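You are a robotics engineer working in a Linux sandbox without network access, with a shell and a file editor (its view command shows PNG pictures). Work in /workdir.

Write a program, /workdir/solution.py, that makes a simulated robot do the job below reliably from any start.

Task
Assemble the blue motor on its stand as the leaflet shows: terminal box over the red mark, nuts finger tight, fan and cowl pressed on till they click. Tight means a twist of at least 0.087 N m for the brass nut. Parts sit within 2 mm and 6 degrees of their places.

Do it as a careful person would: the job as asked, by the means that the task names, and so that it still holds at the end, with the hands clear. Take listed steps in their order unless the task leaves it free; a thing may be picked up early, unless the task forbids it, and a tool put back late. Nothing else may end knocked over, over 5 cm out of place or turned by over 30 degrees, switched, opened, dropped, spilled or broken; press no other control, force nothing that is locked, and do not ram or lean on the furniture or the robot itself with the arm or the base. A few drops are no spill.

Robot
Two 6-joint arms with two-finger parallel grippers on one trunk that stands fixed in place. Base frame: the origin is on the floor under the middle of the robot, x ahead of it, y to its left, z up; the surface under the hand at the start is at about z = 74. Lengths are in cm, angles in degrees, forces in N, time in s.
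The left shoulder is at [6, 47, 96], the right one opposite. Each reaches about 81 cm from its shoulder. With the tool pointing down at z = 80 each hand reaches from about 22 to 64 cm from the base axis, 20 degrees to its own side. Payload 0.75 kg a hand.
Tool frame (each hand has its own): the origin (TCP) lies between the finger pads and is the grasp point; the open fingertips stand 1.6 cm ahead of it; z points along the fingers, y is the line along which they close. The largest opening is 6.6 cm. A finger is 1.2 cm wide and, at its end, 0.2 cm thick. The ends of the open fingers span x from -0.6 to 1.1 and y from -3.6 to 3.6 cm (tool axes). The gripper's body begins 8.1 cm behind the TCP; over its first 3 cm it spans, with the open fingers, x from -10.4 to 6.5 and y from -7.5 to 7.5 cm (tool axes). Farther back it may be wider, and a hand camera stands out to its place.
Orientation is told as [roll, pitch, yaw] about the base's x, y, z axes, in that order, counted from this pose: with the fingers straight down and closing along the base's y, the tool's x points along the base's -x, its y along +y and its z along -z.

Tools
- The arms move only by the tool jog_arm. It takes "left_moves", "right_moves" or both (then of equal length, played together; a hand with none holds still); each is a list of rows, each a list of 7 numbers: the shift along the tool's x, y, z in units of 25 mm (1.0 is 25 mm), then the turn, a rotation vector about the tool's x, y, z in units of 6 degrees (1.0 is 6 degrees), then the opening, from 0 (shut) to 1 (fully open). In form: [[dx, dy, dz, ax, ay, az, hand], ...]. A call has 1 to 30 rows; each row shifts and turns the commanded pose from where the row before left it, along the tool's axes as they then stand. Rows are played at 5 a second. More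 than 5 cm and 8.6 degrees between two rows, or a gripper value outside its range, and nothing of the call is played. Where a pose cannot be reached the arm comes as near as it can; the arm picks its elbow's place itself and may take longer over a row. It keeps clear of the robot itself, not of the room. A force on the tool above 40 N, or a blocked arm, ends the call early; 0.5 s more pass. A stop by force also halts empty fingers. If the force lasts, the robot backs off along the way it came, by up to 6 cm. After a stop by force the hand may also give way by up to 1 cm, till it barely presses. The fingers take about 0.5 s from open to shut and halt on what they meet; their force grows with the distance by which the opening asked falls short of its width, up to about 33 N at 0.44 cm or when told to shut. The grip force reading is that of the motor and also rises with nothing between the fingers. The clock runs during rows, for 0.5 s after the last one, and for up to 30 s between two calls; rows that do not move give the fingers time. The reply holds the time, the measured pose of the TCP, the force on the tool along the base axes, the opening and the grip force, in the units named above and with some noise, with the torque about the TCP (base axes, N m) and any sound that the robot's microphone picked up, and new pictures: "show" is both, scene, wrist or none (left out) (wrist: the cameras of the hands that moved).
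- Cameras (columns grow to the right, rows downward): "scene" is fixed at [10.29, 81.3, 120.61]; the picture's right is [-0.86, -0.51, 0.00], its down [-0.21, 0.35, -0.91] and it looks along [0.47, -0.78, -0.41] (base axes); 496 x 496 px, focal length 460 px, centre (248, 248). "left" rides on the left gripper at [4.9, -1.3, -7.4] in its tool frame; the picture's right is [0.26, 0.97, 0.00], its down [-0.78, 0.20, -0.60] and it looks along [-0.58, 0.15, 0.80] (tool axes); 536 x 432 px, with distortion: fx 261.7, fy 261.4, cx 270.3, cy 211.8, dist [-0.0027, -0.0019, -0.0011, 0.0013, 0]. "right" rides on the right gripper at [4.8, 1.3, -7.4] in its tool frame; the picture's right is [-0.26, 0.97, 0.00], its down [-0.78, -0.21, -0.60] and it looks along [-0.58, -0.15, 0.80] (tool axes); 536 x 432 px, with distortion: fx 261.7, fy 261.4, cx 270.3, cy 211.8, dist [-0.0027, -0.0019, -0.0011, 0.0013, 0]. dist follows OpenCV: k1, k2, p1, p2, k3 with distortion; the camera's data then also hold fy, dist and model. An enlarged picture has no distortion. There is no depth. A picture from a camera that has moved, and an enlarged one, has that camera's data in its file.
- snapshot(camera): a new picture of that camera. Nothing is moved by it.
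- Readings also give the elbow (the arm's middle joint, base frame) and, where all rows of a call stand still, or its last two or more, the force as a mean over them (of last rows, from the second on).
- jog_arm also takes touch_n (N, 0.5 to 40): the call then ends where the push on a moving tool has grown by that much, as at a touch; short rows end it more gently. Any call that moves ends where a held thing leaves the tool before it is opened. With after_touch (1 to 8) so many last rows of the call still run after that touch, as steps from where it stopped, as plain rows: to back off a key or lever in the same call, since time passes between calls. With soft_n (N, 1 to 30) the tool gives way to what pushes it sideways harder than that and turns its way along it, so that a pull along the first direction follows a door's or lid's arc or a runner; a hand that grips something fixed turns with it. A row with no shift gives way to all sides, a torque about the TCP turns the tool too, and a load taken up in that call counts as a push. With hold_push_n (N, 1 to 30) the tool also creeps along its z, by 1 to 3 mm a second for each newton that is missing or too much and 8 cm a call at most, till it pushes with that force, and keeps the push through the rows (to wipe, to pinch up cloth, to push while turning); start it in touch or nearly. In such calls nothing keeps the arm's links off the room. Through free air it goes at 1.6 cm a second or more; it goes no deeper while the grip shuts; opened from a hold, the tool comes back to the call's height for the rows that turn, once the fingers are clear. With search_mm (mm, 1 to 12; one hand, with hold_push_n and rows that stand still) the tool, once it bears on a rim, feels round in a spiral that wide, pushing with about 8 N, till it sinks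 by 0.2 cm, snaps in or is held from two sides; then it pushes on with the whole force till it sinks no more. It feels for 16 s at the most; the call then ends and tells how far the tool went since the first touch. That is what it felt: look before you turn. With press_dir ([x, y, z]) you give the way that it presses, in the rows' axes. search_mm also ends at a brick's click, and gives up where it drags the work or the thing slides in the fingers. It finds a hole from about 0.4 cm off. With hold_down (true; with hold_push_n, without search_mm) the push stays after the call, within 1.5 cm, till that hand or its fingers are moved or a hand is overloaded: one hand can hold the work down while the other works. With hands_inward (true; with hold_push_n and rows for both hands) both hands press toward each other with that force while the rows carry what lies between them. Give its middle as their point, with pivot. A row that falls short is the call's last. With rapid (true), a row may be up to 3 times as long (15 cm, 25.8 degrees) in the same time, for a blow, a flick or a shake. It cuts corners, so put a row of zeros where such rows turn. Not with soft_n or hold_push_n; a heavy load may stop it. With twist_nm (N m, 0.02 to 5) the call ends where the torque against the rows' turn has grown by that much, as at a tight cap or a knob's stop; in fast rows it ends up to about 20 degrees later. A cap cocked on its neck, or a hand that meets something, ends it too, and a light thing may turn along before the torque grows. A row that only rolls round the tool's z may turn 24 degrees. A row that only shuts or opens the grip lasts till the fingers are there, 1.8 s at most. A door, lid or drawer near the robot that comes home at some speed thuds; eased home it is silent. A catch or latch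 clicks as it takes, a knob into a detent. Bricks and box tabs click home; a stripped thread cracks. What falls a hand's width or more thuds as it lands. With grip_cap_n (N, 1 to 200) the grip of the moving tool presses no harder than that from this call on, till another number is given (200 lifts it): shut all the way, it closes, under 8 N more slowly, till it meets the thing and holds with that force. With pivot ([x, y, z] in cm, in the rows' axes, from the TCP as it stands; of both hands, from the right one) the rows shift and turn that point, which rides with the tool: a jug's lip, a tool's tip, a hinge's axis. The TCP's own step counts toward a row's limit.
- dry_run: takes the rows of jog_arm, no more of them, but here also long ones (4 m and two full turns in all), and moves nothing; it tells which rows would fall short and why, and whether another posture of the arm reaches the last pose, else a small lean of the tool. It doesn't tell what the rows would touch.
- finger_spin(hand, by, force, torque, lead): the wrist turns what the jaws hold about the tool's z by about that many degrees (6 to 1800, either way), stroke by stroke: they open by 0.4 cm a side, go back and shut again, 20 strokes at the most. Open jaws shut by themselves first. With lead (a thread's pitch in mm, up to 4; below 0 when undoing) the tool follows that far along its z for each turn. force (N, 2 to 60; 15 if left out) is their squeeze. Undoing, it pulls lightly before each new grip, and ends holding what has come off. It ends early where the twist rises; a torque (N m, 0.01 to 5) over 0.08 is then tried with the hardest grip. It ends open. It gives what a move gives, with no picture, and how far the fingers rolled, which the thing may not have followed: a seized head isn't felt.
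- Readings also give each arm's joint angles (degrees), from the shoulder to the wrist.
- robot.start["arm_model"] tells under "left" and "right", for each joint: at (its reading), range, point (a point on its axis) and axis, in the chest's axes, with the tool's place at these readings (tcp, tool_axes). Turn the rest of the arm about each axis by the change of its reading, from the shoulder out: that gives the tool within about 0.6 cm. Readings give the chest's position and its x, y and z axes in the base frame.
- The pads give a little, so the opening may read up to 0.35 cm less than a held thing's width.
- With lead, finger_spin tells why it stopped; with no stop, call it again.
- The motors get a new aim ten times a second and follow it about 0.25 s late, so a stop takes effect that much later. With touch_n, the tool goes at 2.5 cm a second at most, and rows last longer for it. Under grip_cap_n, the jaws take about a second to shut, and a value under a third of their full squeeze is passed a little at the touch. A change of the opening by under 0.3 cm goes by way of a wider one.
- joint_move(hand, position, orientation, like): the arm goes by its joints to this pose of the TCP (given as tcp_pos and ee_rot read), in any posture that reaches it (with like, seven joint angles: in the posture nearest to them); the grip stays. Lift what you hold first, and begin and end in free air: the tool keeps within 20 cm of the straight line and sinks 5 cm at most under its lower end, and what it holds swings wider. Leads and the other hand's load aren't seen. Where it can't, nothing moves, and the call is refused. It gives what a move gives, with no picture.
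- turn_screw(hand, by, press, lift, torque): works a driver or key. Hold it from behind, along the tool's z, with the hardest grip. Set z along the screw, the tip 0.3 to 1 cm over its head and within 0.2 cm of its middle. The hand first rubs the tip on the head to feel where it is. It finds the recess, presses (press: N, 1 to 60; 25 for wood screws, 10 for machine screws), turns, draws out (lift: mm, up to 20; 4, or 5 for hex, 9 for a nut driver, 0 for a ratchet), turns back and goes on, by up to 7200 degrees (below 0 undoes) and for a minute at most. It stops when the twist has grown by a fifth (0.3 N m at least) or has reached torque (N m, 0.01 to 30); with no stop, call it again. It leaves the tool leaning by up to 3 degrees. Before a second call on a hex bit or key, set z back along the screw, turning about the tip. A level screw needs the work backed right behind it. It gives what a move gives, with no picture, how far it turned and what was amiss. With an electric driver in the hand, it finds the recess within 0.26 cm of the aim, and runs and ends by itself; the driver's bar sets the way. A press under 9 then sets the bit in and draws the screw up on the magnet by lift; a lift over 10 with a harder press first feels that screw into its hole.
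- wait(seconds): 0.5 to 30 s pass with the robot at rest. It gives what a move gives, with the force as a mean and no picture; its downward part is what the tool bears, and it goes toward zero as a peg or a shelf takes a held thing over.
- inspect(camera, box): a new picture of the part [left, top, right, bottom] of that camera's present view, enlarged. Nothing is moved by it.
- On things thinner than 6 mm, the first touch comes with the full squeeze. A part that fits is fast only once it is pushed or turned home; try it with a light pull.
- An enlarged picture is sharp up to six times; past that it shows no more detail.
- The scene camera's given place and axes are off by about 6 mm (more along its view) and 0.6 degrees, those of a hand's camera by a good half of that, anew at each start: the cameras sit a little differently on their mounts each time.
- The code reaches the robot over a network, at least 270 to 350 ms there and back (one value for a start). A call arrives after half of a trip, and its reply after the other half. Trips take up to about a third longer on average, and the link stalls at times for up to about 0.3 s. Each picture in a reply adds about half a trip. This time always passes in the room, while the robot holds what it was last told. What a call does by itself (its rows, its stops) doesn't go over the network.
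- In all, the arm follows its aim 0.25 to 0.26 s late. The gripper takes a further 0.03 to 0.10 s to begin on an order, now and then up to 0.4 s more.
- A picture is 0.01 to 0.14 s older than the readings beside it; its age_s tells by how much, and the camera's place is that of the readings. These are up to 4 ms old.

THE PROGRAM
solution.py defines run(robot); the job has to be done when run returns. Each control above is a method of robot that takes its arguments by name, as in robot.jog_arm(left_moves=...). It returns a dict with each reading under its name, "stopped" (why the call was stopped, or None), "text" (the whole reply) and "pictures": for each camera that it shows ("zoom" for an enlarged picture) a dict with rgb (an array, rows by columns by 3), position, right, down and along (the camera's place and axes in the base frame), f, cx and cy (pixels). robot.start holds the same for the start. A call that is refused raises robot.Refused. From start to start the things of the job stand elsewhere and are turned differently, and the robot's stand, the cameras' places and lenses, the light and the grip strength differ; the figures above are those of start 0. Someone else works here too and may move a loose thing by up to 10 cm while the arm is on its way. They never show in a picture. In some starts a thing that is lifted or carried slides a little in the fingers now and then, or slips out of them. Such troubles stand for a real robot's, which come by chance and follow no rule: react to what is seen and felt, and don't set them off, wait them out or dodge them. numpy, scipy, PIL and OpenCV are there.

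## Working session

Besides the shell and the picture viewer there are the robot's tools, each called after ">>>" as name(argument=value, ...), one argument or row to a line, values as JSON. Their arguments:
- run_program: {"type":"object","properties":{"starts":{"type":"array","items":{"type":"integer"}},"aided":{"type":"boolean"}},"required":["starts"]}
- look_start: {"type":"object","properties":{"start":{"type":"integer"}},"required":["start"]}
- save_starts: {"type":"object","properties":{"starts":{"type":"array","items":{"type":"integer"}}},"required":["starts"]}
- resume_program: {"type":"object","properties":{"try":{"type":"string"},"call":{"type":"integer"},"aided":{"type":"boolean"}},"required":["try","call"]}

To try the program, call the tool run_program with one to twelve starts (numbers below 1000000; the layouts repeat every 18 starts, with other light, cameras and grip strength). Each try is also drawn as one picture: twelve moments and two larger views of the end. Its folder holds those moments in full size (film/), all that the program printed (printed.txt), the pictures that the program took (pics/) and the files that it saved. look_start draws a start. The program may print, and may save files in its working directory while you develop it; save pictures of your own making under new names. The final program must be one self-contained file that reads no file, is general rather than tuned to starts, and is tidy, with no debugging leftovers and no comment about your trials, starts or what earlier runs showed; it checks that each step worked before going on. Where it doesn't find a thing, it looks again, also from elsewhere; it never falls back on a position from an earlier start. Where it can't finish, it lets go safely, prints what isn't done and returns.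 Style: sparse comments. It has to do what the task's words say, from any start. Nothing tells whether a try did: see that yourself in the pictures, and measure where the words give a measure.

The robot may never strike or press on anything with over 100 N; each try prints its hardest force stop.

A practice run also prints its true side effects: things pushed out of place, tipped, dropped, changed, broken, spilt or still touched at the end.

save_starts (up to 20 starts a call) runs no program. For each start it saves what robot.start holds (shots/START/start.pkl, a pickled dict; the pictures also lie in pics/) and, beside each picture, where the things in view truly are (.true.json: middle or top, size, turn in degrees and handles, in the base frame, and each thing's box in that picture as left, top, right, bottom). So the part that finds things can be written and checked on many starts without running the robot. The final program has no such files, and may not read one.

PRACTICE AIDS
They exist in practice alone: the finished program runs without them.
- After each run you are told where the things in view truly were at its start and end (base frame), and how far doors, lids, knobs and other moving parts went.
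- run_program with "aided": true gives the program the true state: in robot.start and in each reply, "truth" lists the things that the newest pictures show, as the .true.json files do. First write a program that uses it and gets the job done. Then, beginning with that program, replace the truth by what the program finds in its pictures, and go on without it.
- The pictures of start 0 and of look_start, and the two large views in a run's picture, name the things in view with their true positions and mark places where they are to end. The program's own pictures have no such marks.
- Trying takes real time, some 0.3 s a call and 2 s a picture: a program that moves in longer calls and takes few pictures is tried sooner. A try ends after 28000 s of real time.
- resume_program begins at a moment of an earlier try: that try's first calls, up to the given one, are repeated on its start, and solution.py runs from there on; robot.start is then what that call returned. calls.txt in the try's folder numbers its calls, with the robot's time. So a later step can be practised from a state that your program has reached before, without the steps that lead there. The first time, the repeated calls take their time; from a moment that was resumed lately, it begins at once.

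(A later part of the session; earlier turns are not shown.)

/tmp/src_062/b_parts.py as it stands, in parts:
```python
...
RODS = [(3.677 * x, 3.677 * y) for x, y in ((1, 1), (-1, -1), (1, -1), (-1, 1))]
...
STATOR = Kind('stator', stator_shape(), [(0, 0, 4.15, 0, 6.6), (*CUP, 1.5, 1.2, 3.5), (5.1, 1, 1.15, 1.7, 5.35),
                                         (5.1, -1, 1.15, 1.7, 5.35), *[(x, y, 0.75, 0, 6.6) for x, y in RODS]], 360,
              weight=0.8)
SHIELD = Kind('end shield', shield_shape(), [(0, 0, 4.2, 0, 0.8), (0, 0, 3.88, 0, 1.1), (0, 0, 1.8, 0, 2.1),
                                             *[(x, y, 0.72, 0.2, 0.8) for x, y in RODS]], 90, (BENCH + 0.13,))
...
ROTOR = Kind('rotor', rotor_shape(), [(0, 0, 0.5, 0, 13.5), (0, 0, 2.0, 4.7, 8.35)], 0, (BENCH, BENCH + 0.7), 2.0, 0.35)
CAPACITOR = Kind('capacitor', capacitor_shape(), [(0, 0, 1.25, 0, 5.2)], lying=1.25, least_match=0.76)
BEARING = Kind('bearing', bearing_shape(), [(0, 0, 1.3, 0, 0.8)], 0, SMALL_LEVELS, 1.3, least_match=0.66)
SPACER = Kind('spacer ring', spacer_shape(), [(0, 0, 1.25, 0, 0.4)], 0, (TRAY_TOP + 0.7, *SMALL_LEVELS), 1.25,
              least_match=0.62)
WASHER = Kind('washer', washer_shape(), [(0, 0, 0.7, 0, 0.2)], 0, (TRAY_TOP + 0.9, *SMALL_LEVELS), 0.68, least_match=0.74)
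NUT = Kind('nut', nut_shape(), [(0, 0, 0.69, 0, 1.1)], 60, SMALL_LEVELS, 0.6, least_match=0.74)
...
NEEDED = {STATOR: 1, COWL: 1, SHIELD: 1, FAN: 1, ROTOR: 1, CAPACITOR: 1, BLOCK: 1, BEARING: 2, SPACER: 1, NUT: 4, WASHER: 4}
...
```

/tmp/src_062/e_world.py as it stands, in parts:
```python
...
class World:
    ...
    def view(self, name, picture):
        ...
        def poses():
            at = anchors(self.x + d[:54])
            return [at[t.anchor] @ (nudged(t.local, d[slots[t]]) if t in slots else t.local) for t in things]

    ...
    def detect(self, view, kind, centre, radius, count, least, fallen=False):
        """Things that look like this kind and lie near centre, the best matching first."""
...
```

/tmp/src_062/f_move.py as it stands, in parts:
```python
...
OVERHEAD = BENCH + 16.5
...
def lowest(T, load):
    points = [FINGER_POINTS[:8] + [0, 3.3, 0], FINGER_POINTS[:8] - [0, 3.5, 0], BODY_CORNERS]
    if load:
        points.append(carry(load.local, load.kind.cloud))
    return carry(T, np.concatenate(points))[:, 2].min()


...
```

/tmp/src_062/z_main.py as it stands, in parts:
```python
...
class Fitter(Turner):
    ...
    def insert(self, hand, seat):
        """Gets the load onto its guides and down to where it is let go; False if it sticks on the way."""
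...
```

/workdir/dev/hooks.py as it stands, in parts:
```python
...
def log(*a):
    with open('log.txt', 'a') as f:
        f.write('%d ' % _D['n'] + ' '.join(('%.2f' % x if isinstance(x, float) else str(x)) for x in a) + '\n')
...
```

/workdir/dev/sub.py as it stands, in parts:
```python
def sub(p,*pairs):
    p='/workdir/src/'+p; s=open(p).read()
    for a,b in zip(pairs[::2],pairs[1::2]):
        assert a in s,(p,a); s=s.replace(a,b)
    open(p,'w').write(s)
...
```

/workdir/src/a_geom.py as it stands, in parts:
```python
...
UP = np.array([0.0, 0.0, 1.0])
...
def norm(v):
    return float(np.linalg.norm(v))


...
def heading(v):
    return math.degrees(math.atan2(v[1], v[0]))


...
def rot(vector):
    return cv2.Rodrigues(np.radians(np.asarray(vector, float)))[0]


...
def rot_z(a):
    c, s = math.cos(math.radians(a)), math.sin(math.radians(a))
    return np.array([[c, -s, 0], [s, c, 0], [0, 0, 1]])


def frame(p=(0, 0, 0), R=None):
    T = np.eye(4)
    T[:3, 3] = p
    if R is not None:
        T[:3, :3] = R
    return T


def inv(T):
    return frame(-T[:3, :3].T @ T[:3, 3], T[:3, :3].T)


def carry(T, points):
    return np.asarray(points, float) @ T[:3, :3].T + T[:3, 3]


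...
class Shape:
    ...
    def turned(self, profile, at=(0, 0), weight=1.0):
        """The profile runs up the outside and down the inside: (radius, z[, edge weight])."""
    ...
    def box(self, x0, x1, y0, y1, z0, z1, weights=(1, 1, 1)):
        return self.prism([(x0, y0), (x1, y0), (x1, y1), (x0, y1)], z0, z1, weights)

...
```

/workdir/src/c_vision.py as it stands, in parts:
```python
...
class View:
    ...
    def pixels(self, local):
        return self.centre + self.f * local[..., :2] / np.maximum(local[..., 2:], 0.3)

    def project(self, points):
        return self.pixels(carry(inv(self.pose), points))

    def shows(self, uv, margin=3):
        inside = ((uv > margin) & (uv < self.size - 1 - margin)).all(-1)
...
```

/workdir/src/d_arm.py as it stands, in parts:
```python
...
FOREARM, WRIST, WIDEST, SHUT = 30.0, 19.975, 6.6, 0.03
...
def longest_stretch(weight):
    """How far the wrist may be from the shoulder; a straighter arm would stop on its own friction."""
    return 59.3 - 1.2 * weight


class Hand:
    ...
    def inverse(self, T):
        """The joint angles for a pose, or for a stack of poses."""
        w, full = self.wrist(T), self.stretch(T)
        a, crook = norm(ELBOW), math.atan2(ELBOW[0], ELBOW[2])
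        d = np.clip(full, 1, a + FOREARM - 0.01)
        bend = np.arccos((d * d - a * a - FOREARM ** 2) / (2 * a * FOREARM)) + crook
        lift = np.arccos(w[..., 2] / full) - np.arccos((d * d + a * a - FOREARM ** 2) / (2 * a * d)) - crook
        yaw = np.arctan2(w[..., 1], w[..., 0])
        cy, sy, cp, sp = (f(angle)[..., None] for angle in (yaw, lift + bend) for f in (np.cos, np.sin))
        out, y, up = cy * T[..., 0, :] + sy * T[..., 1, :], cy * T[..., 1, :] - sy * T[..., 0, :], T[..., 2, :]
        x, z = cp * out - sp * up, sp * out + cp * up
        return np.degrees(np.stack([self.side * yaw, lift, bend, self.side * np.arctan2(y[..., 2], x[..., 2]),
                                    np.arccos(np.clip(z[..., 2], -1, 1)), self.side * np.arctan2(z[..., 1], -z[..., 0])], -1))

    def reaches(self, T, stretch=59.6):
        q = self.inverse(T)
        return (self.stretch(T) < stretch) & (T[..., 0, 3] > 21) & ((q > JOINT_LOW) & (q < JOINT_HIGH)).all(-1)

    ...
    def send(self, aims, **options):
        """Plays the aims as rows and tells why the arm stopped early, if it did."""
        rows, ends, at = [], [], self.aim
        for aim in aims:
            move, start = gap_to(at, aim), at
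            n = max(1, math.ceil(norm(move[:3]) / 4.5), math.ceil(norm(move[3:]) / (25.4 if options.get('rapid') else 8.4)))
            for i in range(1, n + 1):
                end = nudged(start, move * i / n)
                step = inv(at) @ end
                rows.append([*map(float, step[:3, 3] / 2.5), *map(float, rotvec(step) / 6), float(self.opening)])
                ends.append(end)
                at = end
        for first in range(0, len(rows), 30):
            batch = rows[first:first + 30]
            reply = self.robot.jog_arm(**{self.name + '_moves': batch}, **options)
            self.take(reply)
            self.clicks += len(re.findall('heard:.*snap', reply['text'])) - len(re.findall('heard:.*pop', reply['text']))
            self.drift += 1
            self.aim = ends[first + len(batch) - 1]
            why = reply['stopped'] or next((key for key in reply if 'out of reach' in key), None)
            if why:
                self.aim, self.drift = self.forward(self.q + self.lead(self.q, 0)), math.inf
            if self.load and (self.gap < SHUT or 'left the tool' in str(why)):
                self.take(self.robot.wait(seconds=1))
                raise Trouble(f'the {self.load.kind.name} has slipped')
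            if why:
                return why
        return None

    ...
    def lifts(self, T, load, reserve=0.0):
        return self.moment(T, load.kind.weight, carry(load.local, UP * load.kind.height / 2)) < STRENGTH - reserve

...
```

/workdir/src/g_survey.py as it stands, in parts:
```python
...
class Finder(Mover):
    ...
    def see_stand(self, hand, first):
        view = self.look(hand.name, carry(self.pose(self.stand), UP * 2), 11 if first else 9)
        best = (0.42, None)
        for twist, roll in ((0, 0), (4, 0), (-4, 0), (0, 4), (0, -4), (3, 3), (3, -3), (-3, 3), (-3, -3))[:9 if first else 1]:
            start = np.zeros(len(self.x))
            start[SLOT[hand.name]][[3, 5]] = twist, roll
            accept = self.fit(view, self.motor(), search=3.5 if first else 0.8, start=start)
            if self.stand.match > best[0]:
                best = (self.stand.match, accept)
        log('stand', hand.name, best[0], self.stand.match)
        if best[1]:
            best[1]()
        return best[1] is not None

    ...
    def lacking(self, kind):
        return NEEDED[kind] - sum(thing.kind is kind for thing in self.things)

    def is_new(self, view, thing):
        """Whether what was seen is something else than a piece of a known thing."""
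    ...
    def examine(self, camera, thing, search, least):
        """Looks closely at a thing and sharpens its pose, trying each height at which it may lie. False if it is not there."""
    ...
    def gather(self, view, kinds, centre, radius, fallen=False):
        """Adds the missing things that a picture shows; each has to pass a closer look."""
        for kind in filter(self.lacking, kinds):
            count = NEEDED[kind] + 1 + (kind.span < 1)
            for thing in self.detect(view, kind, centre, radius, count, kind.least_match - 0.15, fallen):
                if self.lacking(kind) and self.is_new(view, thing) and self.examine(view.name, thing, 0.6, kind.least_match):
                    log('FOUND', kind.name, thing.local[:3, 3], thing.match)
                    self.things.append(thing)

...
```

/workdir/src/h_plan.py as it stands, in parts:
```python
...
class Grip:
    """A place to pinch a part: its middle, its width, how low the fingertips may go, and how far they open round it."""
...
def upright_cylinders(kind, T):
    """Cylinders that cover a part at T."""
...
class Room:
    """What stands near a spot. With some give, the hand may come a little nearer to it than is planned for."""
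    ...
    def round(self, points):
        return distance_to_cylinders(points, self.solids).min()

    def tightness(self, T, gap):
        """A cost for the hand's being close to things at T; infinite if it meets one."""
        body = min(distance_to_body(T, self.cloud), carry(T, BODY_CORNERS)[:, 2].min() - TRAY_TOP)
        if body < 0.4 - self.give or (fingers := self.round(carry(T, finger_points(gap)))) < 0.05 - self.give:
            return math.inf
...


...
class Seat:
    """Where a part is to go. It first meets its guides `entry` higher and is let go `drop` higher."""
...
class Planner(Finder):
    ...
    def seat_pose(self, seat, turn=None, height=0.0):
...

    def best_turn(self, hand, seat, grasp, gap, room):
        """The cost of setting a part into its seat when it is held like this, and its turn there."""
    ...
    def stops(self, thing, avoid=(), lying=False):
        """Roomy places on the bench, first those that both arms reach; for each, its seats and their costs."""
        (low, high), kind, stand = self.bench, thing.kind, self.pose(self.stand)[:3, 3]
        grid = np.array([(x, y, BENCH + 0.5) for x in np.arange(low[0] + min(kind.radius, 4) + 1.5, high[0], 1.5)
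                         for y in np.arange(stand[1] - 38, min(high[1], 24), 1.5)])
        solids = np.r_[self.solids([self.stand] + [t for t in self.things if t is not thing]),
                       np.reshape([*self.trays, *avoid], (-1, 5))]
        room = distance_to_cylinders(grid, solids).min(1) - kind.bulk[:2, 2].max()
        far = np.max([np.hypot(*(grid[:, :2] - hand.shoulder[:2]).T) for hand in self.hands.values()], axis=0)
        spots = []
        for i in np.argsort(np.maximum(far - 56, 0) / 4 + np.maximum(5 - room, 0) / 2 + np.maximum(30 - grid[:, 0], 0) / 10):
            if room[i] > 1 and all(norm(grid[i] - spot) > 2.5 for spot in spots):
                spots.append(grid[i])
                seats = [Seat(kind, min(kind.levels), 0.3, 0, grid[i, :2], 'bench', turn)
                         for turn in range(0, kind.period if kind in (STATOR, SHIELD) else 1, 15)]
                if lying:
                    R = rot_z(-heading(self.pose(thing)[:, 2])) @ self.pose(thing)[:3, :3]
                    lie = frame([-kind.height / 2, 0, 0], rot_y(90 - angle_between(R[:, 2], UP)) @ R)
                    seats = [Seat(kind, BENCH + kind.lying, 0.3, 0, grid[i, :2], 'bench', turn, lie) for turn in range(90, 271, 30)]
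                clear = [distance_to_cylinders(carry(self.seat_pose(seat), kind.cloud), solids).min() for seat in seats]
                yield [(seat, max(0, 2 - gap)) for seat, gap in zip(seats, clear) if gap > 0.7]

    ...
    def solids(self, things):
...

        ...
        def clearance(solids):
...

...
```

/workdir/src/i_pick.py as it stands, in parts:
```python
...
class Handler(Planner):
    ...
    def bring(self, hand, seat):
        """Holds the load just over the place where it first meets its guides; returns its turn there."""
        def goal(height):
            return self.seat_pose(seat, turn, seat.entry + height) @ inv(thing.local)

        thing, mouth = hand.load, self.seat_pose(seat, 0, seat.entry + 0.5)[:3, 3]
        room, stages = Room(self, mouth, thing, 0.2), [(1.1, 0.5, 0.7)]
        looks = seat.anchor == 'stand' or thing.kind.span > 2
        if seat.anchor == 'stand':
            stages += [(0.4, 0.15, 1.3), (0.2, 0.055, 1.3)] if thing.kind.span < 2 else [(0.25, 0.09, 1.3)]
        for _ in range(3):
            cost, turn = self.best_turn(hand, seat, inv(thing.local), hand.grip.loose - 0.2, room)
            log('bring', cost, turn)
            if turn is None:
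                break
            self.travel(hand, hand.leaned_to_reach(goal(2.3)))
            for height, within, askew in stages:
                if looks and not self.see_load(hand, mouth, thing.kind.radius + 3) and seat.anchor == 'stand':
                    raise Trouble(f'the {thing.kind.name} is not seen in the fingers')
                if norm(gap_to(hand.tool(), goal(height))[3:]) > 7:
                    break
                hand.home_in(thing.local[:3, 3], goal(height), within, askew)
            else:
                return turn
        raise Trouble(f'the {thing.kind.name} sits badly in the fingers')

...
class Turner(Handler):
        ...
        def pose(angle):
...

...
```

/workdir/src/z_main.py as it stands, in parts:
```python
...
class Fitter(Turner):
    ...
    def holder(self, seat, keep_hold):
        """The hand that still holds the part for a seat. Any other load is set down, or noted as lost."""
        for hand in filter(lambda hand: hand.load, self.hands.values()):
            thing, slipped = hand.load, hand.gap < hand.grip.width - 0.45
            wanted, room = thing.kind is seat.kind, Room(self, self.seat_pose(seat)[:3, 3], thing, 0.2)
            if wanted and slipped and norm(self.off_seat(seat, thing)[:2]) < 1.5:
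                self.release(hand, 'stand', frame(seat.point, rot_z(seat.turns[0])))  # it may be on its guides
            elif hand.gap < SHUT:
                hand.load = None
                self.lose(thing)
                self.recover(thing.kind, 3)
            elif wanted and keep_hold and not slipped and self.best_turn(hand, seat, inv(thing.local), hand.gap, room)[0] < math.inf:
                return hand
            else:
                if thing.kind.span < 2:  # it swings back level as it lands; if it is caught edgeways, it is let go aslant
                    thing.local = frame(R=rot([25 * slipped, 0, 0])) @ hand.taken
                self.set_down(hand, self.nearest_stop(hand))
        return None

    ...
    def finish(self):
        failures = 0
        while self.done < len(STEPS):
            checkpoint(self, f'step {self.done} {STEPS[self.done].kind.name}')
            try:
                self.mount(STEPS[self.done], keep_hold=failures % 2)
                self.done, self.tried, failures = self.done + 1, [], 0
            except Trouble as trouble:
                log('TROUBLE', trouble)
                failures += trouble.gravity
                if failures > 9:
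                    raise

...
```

```bash
cd /workdir; grep -n "project" dev/hooks.py; awk 'length>120 && $0 !~ /^ *(log|keep|checkpoint)\(/ {print FILENAME":"FNR": "$0}' src/*.py; cat dev/sub.py
```

```text
src/b_parts.py:109:     s = Shape(0.3).box(-3.45, 3.45, -3.45, 3.45, 0.2, 5.35, (0.5, 0.3, 0.5)).box(-4.4, 4.4, -4.4, 4.4, 0, 0.2, (0, 0, 1))
src/b_parts.py:173: WASHER = Kind('washer', washer_shape(), [(0, 0, 0.7, 0, 0.2)], 0, (TRAY_TOP + 0.9, *SMALL_LEVELS), 0.68, least_match=0.74)
src/b_parts.py:177: NEEDED = {STATOR: 1, COWL: 1, SHIELD: 1, FAN: 1, ROTOR: 1, CAPACITOR: 1, BLOCK: 1, BEARING: 2, SPACER: 1, NUT: 4, WASHER: 4}
src/d_arm.py:75:                                     np.arccos(np.clip(z[..., 2], -1, 1)), self.side * np.arctan2(z[..., 1], -z[..., 0])], -1))
src/d_arm.py:82:         """T, with the tool leaned about its tip as far as reaching it needs, and not rolled past the last joint's end."""
src/d_arm.py:133:             n = max(1, math.ceil(norm(move[:3]) / 4.5), math.ceil(norm(move[3:]) / (25.4 if options.get('rapid') else 8.4)))
src/d_arm.py:144:             self.clicks += len(re.findall('heard:.*snap', reply['text'])) - len(re.findall('heard:.*pop', reply['text']))
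src/d_arm.py:240:         """Brings a point of the tool down to where it is at the goal, in ever shorter legs, steering on the readings."""
src/d_arm.py:270:         """Lets a point of the tool down to the goal's height, or till it presses with that force or a click is heard."""
src/d_arm.py:283:         turns, wrist, most = np.linspace(0, 1, 25)[1:], self.aim @ frame(-WRIST * UP), math.degrees(radius / WRIST) + 0.15
src/e_world.py:46:         """The motor for close views. The parts round the rods have some play, so the rods' own ends are drawn in full."""
src/f_move.py:35:     level = max(lowest(start, load), lowest(goal, load)) - 0.3 if norm(way[:2]) < 2.5 and norm(way[3:]) < 8 else OVERHEAD
src/g_survey.py:38:         for twist, roll in ((0, 0), (4, 0), (-4, 0), (0, 4), (0, -4), (3, 3), (3, -3), (-3, 3), (-3, -3))[:9 if first else 1]:
src/g_survey.py:94:         """Looks closely at a thing and sharpens its pose, trying each height at which it may lie. False if it is not there."""
src/g_survey.py:120:                 if self.lacking(kind) and self.is_new(view, thing) and self.examine(view.name, thing, 0.6, kind.least_match):
src/g_survey.py:145:                 if thing.kind in small and any(map(self.lacking, small)) and all(norm(spot - old) > 4 for old in looked):
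src/g_survey.py:215:             looks.insert(0 if norm(near[:2] - self.pose(self.stand)[:2, 3]) < 9 else 4, partial(self.seek_on_stand, kind))
src/h_plan.py:29:     return Grip(rot_z(side) @ [outer / 2 + 0.95, 0, floor + 0.25], outer - 1.95, floor, 0.25, (side + 90, side - 90), leans,
src/h_plan.py:48:          CAPACITOR: [Grip((0, 0, 4.7), 2.5, 4.1, 0.5), Grip((0, 0, 4.3), 2.5, 3.5, 0.5, leans=range(45, 70, 5), cost=1)]}
src/h_plan.py:146:                 cost = costs[i] + room.tightness(poses[i], gap) + (8 if seat.kind is CAPACITOR else 2) * (room.round(sight) < 0.3)
src/h_plan.py:170:             key = (hand, grip, *(seat.lie @ grasp)[2].round(2), round(heading(seat.lie @ grasp[:, 1])) % seat.turns.step)
src/h_plan.py:190:         for i in np.argsort(np.maximum(far - 56, 0) / 4 + np.maximum(5 - room, 0) / 2 + np.maximum(30 - grid[:, 0], 0) / 10):
src/h_plan.py:198:                     seats = [Seat(kind, BENCH + kind.lying, 0.3, 0, grid[i, :2], 'bench', turn, lie) for turn in range(90, 271, 30)]
src/h_plan.py:226:         for stops in self.stops(thing, np.concatenate([upright_cylinders(STATOR, T) for T in path]) + [0, 0, 2.2, -2, 0]):
src/h_plan.py:236:             if self.best_turn(hand, stop, inv(hand.load.local), hand.gap, Room(self, stop.point, hand.load, 0.2))[0] < math.inf:
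src/h_plan.py:254:         return (min(clear) > min(1.5, clear[0] - 0.1) and hand.reaches(poses, longest_stretch(thing.kind.weight) + 0.6).all()
src/h_plan.py:255:                 and norm(poses[-1] - onward[-1]) < 0.01 and (hand.lifts(poses[-1], load) or lifts.min() < lifts[-1] - 1.5))
src/h_plan.py:275:         fixed = clearance(np.r_[self.solids([self.stand] + [t for t in self.things if t is not thing and t not in light]),
src/h_plan.py:297:                     lift = np.where(easy | high, cost + grip.cost + seating + 0.7 * ~easy + np.maximum(4 - fixed, 0) / 4,
src/h_plan.py:301:         moves = [(i, j, 0, math.hypot(i, j)) for i in (-1, 0, 1) for j in (-1, 0, 1) if i or j] + [(0, 0, 1, 1), (0, 0, -1, 1)]
src/i_pick.py:59:             thing.doubt = lever * np.square([0.3, 0.1, 0.3, 3, 6, 6] if loose else [0.08, 0.08, 0.06, 1.5, 2, 1.5]) @ lever.T
src/z_main.py:5: STEPS = [Seat(SPACER, 0, 0.87, 0.75), Seat(BEARING, 0.4, 0.47, 0.22), Seat(ROTOR, -3.4, 4.6), Seat(STATOR, 0, 8.05, 0.8),
src/z_main.py:7:          *[Seat(WASHER, 7.2, 0.83, 0.3, rod) for rod in sorted(RODS)], *[Seat(NUT, 7.4, 0.62, 0.3, rod) for rod in RODS],
src/z_main.py:155:             elif wanted and keep_hold and not slipped and self.best_turn(hand, seat, inv(thing.local), hand.gap, room)[0] < math.inf:
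src/z_main.py:158:                 if thing.kind.span < 2:  # it swings back level as it lands; if it is caught edgeways, it is let go aslant
def sub(p,*pairs):
    p='/workdir/src/'+p; s=open(p).read()
    for a,b in zip(pairs[::2],pairs[1::2]):
        assert a in s,(p,a); s=s.replace(a,b)
    open(p,'w').write(s)
def cut(p,a,b,new):
    p='/workdir/src/'+p; s=open(p).read(); i=s.index(a); j=s.index(b,i+1) if b else len(s)
    open(p,'w').write(s[:i]+new+s[j:])
```

```bash
cd /workdir; python - <<'E'
exec(open('/workdir/dev/sub.py').read())
sub('b_parts.py',"(0.5, 0.3, 0.5)).box(-4.4, 4.4, -4.4, 4.4, 0, 0.2, (0, 0, 1))\n    s.turned(","(0.5, 0.3, 0.5))\n    s.box(-4.4, 4.4, -4.4, 4.4, 0, 0.2, (0, 0, 1)).turned(",
"0.68, least_match=0.74)","0.68,\n              least_match=0.74)",
"BLOCK: 1, BEARING: 2","BLOCK: 1,\n          BEARING: 2")
sub('c_vision.py','''    def project(self, points):
        return self.pixels(carry(inv(self.pose), points))

''','')
sub('d_arm.py','''        return np.degrees(np.stack([self.side * yaw, lift, bend, self.side * np.arctan2(y[..., 2], x[..., 2]),
                                    np.arccos(np.clip(z[..., 2], -1, 1)), self.side * np.arctan2(z[..., 1], -z[..., 0])], -1))
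''','''        twist, roll = np.arctan2(y[..., 2], x[..., 2]), np.arctan2(z[..., 1], -z[..., 0])
        nod = np.arccos(np.clip(z[..., 2], -1, 1))
        return np.degrees(np.stack([self.side * yaw, lift, bend, self.side * twist, nod, self.side * roll], -1))
''',
"T, with the tool leaned about its tip as far as reaching it needs, and not rolled past the last joint's end.","T, leaned about the tool's tip as far as reaching it needs, and not rolled past the last joint's end.",
'''        rows, ends, at = [], [], self.aim
''','''        rows, ends, at, most_turn = [], [], self.aim, 25.4 if options.get('rapid') else 8.4
''',"/ (25.4 if options.get('rapid') else 8.4)))","/ most_turn))",
'''            self.clicks += len(re.findall('heard:.*snap', reply['text'])) - len(re.findall('heard:.*pop', reply['text']))
''','''            snaps, pops = (len(re.findall('heard:.*' + sound, reply['text'])) for sound in ('snap', 'pop'))
            self.clicks += snaps - pops
''',
"Brings a point of the tool down to where it is at the goal, in ever shorter legs, steering on the readings.","Steers a point of the tool down to where it is at the goal, in ever shorter legs.",
"Lets a point of the tool down to the goal's height, or till it presses with that force or a click is heard.","Lets a point of the tool down to the goal's height, or till it presses with that force or clicks.",
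'''        turns, wrist, most = np.linspace(0, 1, 25)[1:], self.aim @ frame(-WRIST * UP), math.degrees(radius / WRIST) + 0.15
        self.send([wrist @ frame(R=rot(rot_z(1440 * u)[:, 0] * most * math.sin(math.pi * u) ** 0.5)) @ frame(WRIST * UP)
                   for u in (*turns, 1)])
''','''        wrist, most = self.aim @ frame(-WRIST * UP), math.degrees(radius / WRIST) + 0.15
        self.send([wrist @ frame(R=rot(rot_z(1440 * u)[:, 0] * most * math.sin(math.pi * u) ** 0.5)) @ frame(WRIST * UP)
                   for u in (*np.linspace(0, 1, 25)[1:], 1)])
''')
sub('e_world.py',"The motor for close views. The parts round the rods have some play, so the rods' own ends are drawn in full.","The motor for close views. The parts round the rods have some play, so the rods' ends are drawn in full.")
sub('f_move.py','''    level = max(lowest(start, load), lowest(goal, load)) - 0.3 if norm(way[:2]) < 2.5 and norm(way[3:]) < 8 else OVERHEAD
''','''    short = norm(way[:2]) < 2.5 and norm(way[3:]) < 8
    level = max(lowest(start, load), lowest(goal, load)) - 0.3 if short else OVERHEAD
''')
sub('g_survey.py','''        best = (0.42, None)
        for twist, roll in ((0, 0), (4, 0), (-4, 0), (0, 4), (0, -4), (3, 3), (3, -3), (-3, 3), (-3, -3))[:9 if first else 1]:
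''','''        best, guesses = (0.42, None), [(0, 0), (4, 0), (-4, 0), (0, 4), (0, -4), (3, 3), (3, -3), (-3, 3), (-3, -3)]
        for twist, roll in guesses if first else guesses[:1]:
''',
"Looks closely at a thing and sharpens its pose, trying each height at which it may lie. False if it is not there.","Sharpens a thing's pose in a close look, at each height at which it may lie. False if it is not there.",
'''            count = NEEDED[kind] + 1 + (kind.span < 1)
            for thing in self.detect(view, kind, centre, radius, count, kind.least_match - 0.15, fallen):
                if self.lacking(kind) and self.is_new(view, thing) and self.examine(view.name, thing, 0.6, kind.least_match):
''','''            count, least = NEEDED[kind] + 1 + (kind.span < 1), kind.least_match
            for thing in self.detect(view, kind, centre, radius, count, least - 0.15, fallen):
                if self.lacking(kind) and self.is_new(view, thing) and self.examine(view.name, thing, 0.6, least):
''',
'''                if thing.kind in small and any(map(self.lacking, small)) and all(norm(spot - old) > 4 for old in looked):
''','''                unseen = all(norm(spot - old) > 4 for old in looked)
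                if unseen and thing.kind in small and any(map(self.lacking, small)):
''',
'''            looks.insert(0 if norm(near[:2] - self.pose(self.stand)[:2, 3]) < 9 else 4, partial(self.seek_on_stand, kind))
''','''            over_stand = norm(near[:2] - self.pose(self.stand)[:2, 3]) < 9
            looks.insert(0 if over_stand else 4, partial(self.seek_on_stand, kind))
''')
sub('h_plan.py','''0.25, (side + 90, side - 90), leans,
                rot_z(side)''','''0.25, (side + 90, side - 90),
                leans, rot_z(side)''',
"4.1, 0.5), Grip((0, 0, 4.3)","4.1, 0.5),\n                     Grip((0, 0, 4.3)",
'''                cost = costs[i] + room.tightness(poses[i], gap) + (8 if seat.kind is CAPACITOR else 2) * (room.round(sight) < 0.3)
''','''                blind = (8 if seat.kind is CAPACITOR else 2) * (room.round(sight) < 0.3)
                cost = costs[i] + room.tightness(poses[i], gap) + blind
''',
'''            key = (hand, grip, *(seat.lie @ grasp)[2].round(2), round(heading(seat.lie @ grasp[:, 1])) % seat.turns.step)
''','''            seated = seat.lie @ grasp
            key = (hand, grip, *seated[2].round(2), round(heading(seated[:, 1])) % seat.turns.step)
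''',
'''        spots = []
        for i in np.argsort(np.maximum(far - 56, 0) / 4 + np.maximum(5 - room, 0) / 2 + np.maximum(30 - grid[:, 0], 0) / 10):
''','''        costs = np.maximum(far - 56, 0) / 4 + np.maximum(5 - room, 0) / 2 + np.maximum(30 - grid[:, 0], 0) / 10
        spots = []
        for i in np.argsort(costs):
''',
"'bench', turn, lie) for turn in range(90, 271, 30)]","'bench', turn, lie)\n                             for turn in range(90, 271, 30)]",
'''        for stops in self.stops(thing, np.concatenate([upright_cylinders(STATOR, T) for T in path]) + [0, 0, 2.2, -2, 0]):
''','''        swept = np.concatenate([upright_cylinders(STATOR, T) for T in path])
        for stops in self.stops(thing, swept + [0, 0, 2.2, -2, 0]):
''',
'''            if self.best_turn(hand, stop, inv(hand.load.local), hand.gap, Room(self, stop.point, hand.load, 0.2))[0] < math.inf:
''','''            room = Room(self, stop.point, hand.load, 0.2)
            if self.best_turn(hand, stop, inv(hand.load.local), hand.gap, room)[0] < math.inf:
''',
'''        return (min(clear) > min(1.5, clear[0] - 0.1) and hand.reaches(poses, longest_stretch(thing.kind.weight) + 0.6).all()
                and norm(poses[-1] - onward[-1]) < 0.01 and (hand.lifts(poses[-1], load) or lifts.min() < lifts[-1] - 1.5))
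''','''        return (min(clear) > min(1.5, clear[0] - 0.1) and norm(poses[-1] - onward[-1]) < 0.01
                and hand.reaches(poses, longest_stretch(thing.kind.weight) + 0.6).all()
                and (hand.lifts(poses[-1], load) or lifts.min() < lifts[-1] - 1.5))
''',
'''        fixed = clearance(np.r_[self.solids([self.stand] + [t for t in self.things if t is not thing and t not in light]),
                                np.reshape(self.trays, (-1, 5))])
''','''        others = [self.stand] + [t for t in self.things if t is not thing and t not in light]
        fixed = clearance(np.r_[self.solids(others), np.reshape(self.trays, (-1, 5))])
''',
'''                    lift = np.where(easy | high, cost + grip.cost + seating + 0.7 * ~easy + np.maximum(4 - fixed, 0) / 4,
                                    math.inf)
''','''                    awkward = 0.7 * ~easy + np.maximum(4 - fixed, 0) / 4
                    lift = np.where(easy | high, cost + grip.cost + seating + awkward, math.inf)
''',
'''if i or j] + [(0, 0, 1, 1), (0, 0, -1, 1)]
''','''if i or j]
        moves += [(0, 0, 1, 1), (0, 0, -1, 1)]
''')
sub('i_pick.py','''            thing.doubt = lever * np.square([0.3, 0.1, 0.3, 3, 6, 6] if loose else [0.08, 0.08, 0.06, 1.5, 2, 1.5]) @ lever.T
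''','''            slip = [0.3, 0.1, 0.3, 3, 6, 6] if loose else [0.08, 0.08, 0.06, 1.5, 2, 1.5]
            thing.doubt = lever * np.square(slip) @ lever.T
''',
'''            cost, turn = self.best_turn(hand, seat, inv(thing.local), hand.grip.loose - 0.2, room)
            log('bring', cost, turn)
''','''            turn = self.best_turn(hand, seat, inv(thing.local), hand.grip.loose - 0.2, room)[1]
            log('bring', turn)
''')
sub('z_main.py','''STEPS = [Seat(SPACER, 0, 0.87, 0.75), Seat(BEARING, 0.4, 0.47, 0.22), Seat(ROTOR, -3.4, 4.6), Seat(STATOR, 0, 8.05, 0.8),
         Seat(BEARING, 6.37, 3.73, 0.1), Seat(SHIELD, 6.38, 2.7),
         *[Seat(WASHER, 7.2, 0.83, 0.3, rod) for rod in sorted(RODS)], *[Seat(NUT, 7.4, 0.62, 0.3, rod) for rod in RODS],
''','''STEPS = [Seat(SPACER, 0, 0.87, 0.75), Seat(BEARING, 0.4, 0.47, 0.22), Seat(ROTOR, -3.4, 4.6),
         Seat(STATOR, 0, 8.05, 0.8), Seat(BEARING, 6.37, 3.73, 0.1), Seat(SHIELD, 6.38, 2.7),
         *[Seat(WASHER, 7.2, 0.83, 0.3, rod) for rod in sorted(RODS)],
         *[Seat(NUT, 7.4, 0.62, 0.3, rod) for rod in RODS],
''',
'''            wanted, room = thing.kind is seat.kind, Room(self, self.seat_pose(seat)[:3, 3], thing, 0.2)
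''','''            wanted, room = thing.kind is seat.kind, Room(self, self.seat_pose(seat)[:3, 3], thing, 0.2)
            handy = wanted and not slipped and self.best_turn(hand, seat, inv(thing.local), hand.gap, room)[0] < math.inf
''',
"elif wanted and keep_hold and not slipped and self.best_turn(hand, seat, inv(thing.local), hand.gap, room)[0] < math.inf:","elif handy and keep_hold:",
'''                if thing.kind.span < 2:  # it swings back level as it lands; if it is caught edgeways, it is let go aslant
''','''                if thing.kind.span < 2:  # it swings back level as it lands; caught edgeways, it is let go aslant
''',
"    except Trouble as trouble:\n        print(f'Stopped","    except (Trouble, robot.Refused, ValueError) as trouble:\n        print(f'Stopped")
sub('z_main.py',"handy = wanted and not slipped and self.best_turn","handy = not slipped and self.best_turn","elif handy and keep_hold:","elif wanted and handy and keep_hold:")
E
python build.py final; python dev/lint.py; grep -n "Refused\|class \|def run" dev/hooks.py; python build.py; python dev/t21.py 0 3 2>&1 | tail -12 | cut -c1-250;  python dev/t93.py 61s209 SPACER 'LEDGES[1]' 129,131
```

```text
2223 lines
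attrs never read set()
0 long; >125: []
10:class _Robot:
11:    def __init__(s, r): s._r = r; s.start = r.start; s.Refused = r.Refused
16:            except s.Refused as e:
95:def run(robot):
2366 lines
0 spa:L25 bea:L25 rot:L80(46,2)L55 sta:R42(45,-6)R3(43,1)L31 bea:L25 end:R8(45,-4)L25 was:L30 was:L40 was:L12 was:L25 nut:L30~L27/60 nut:L35~L33/60 nut:L12~L18/108 nut:L45~L45/48 fan:L30 cow:R0(42,-8)L30 cap:L0(39,3)R45 22s
3 spa:L16 bea:L25 rot:L25 sta:R25 bea:L20 end:R8 was:L16 was:L35 was:L4 was:L20 nut:L25~R0/300 nut:L20~L30/108 nut:L8~L6/120 nut:L45~R9/108 fan:L0(31,4)R8 cow:R12 cap:R8 11s
129 0.3s [([51.3, 14.8, 78.7], 30, 0.92, 0.98, 1.0)]
131 0.3s [([51.1, 14.8, 79.0], 31, 0.93, 0.98, 1.0)]
```

```bash
cd /workdir; sed -n 90,120p dev/hooks.py; rm -rf /tmp/src_063; cp -r src /tmp/src_063
```

```text
        return why
def keep(w, view, things, txt=''):
    im = overlay(w, view, things); cv2.putText(im, '%d %s' % (view.n, txt), (3, 16), 0, 0.55, (255, 255, 0), 2)
    _D['ov'].append((view.n, txt, cv2.imencode('.jpg', im[..., ::-1], [1, 88])[1].tobytes()))
_run = globals().get('run')
def run(robot):
    install(); r = _Robot(robot)
    try:
        if 'experiment' in globals():
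            w = None
            if _STATE:
                w = restore(Fitter, r, _pk.loads(_zl.decompress(_b64.b64decode(_STATE))))
                for h in w.hands.values(): h.take(robot.start)
            experiment(r, w)
        else: _run(r)
    except Exception:
        log(_tb.format_exc()); print(_tb.format_exc()[-900:])
    finally:
        log('END real', round(_time.time() - _D['t0']), 'cpu', round(_time.process_time()), 'clock', _D['clock'])
        _pk.dump({k: _D[k] for k in ('views', 'ov', 'ck')}, open('log.pkl', 'wb'))
_STATE = None
```

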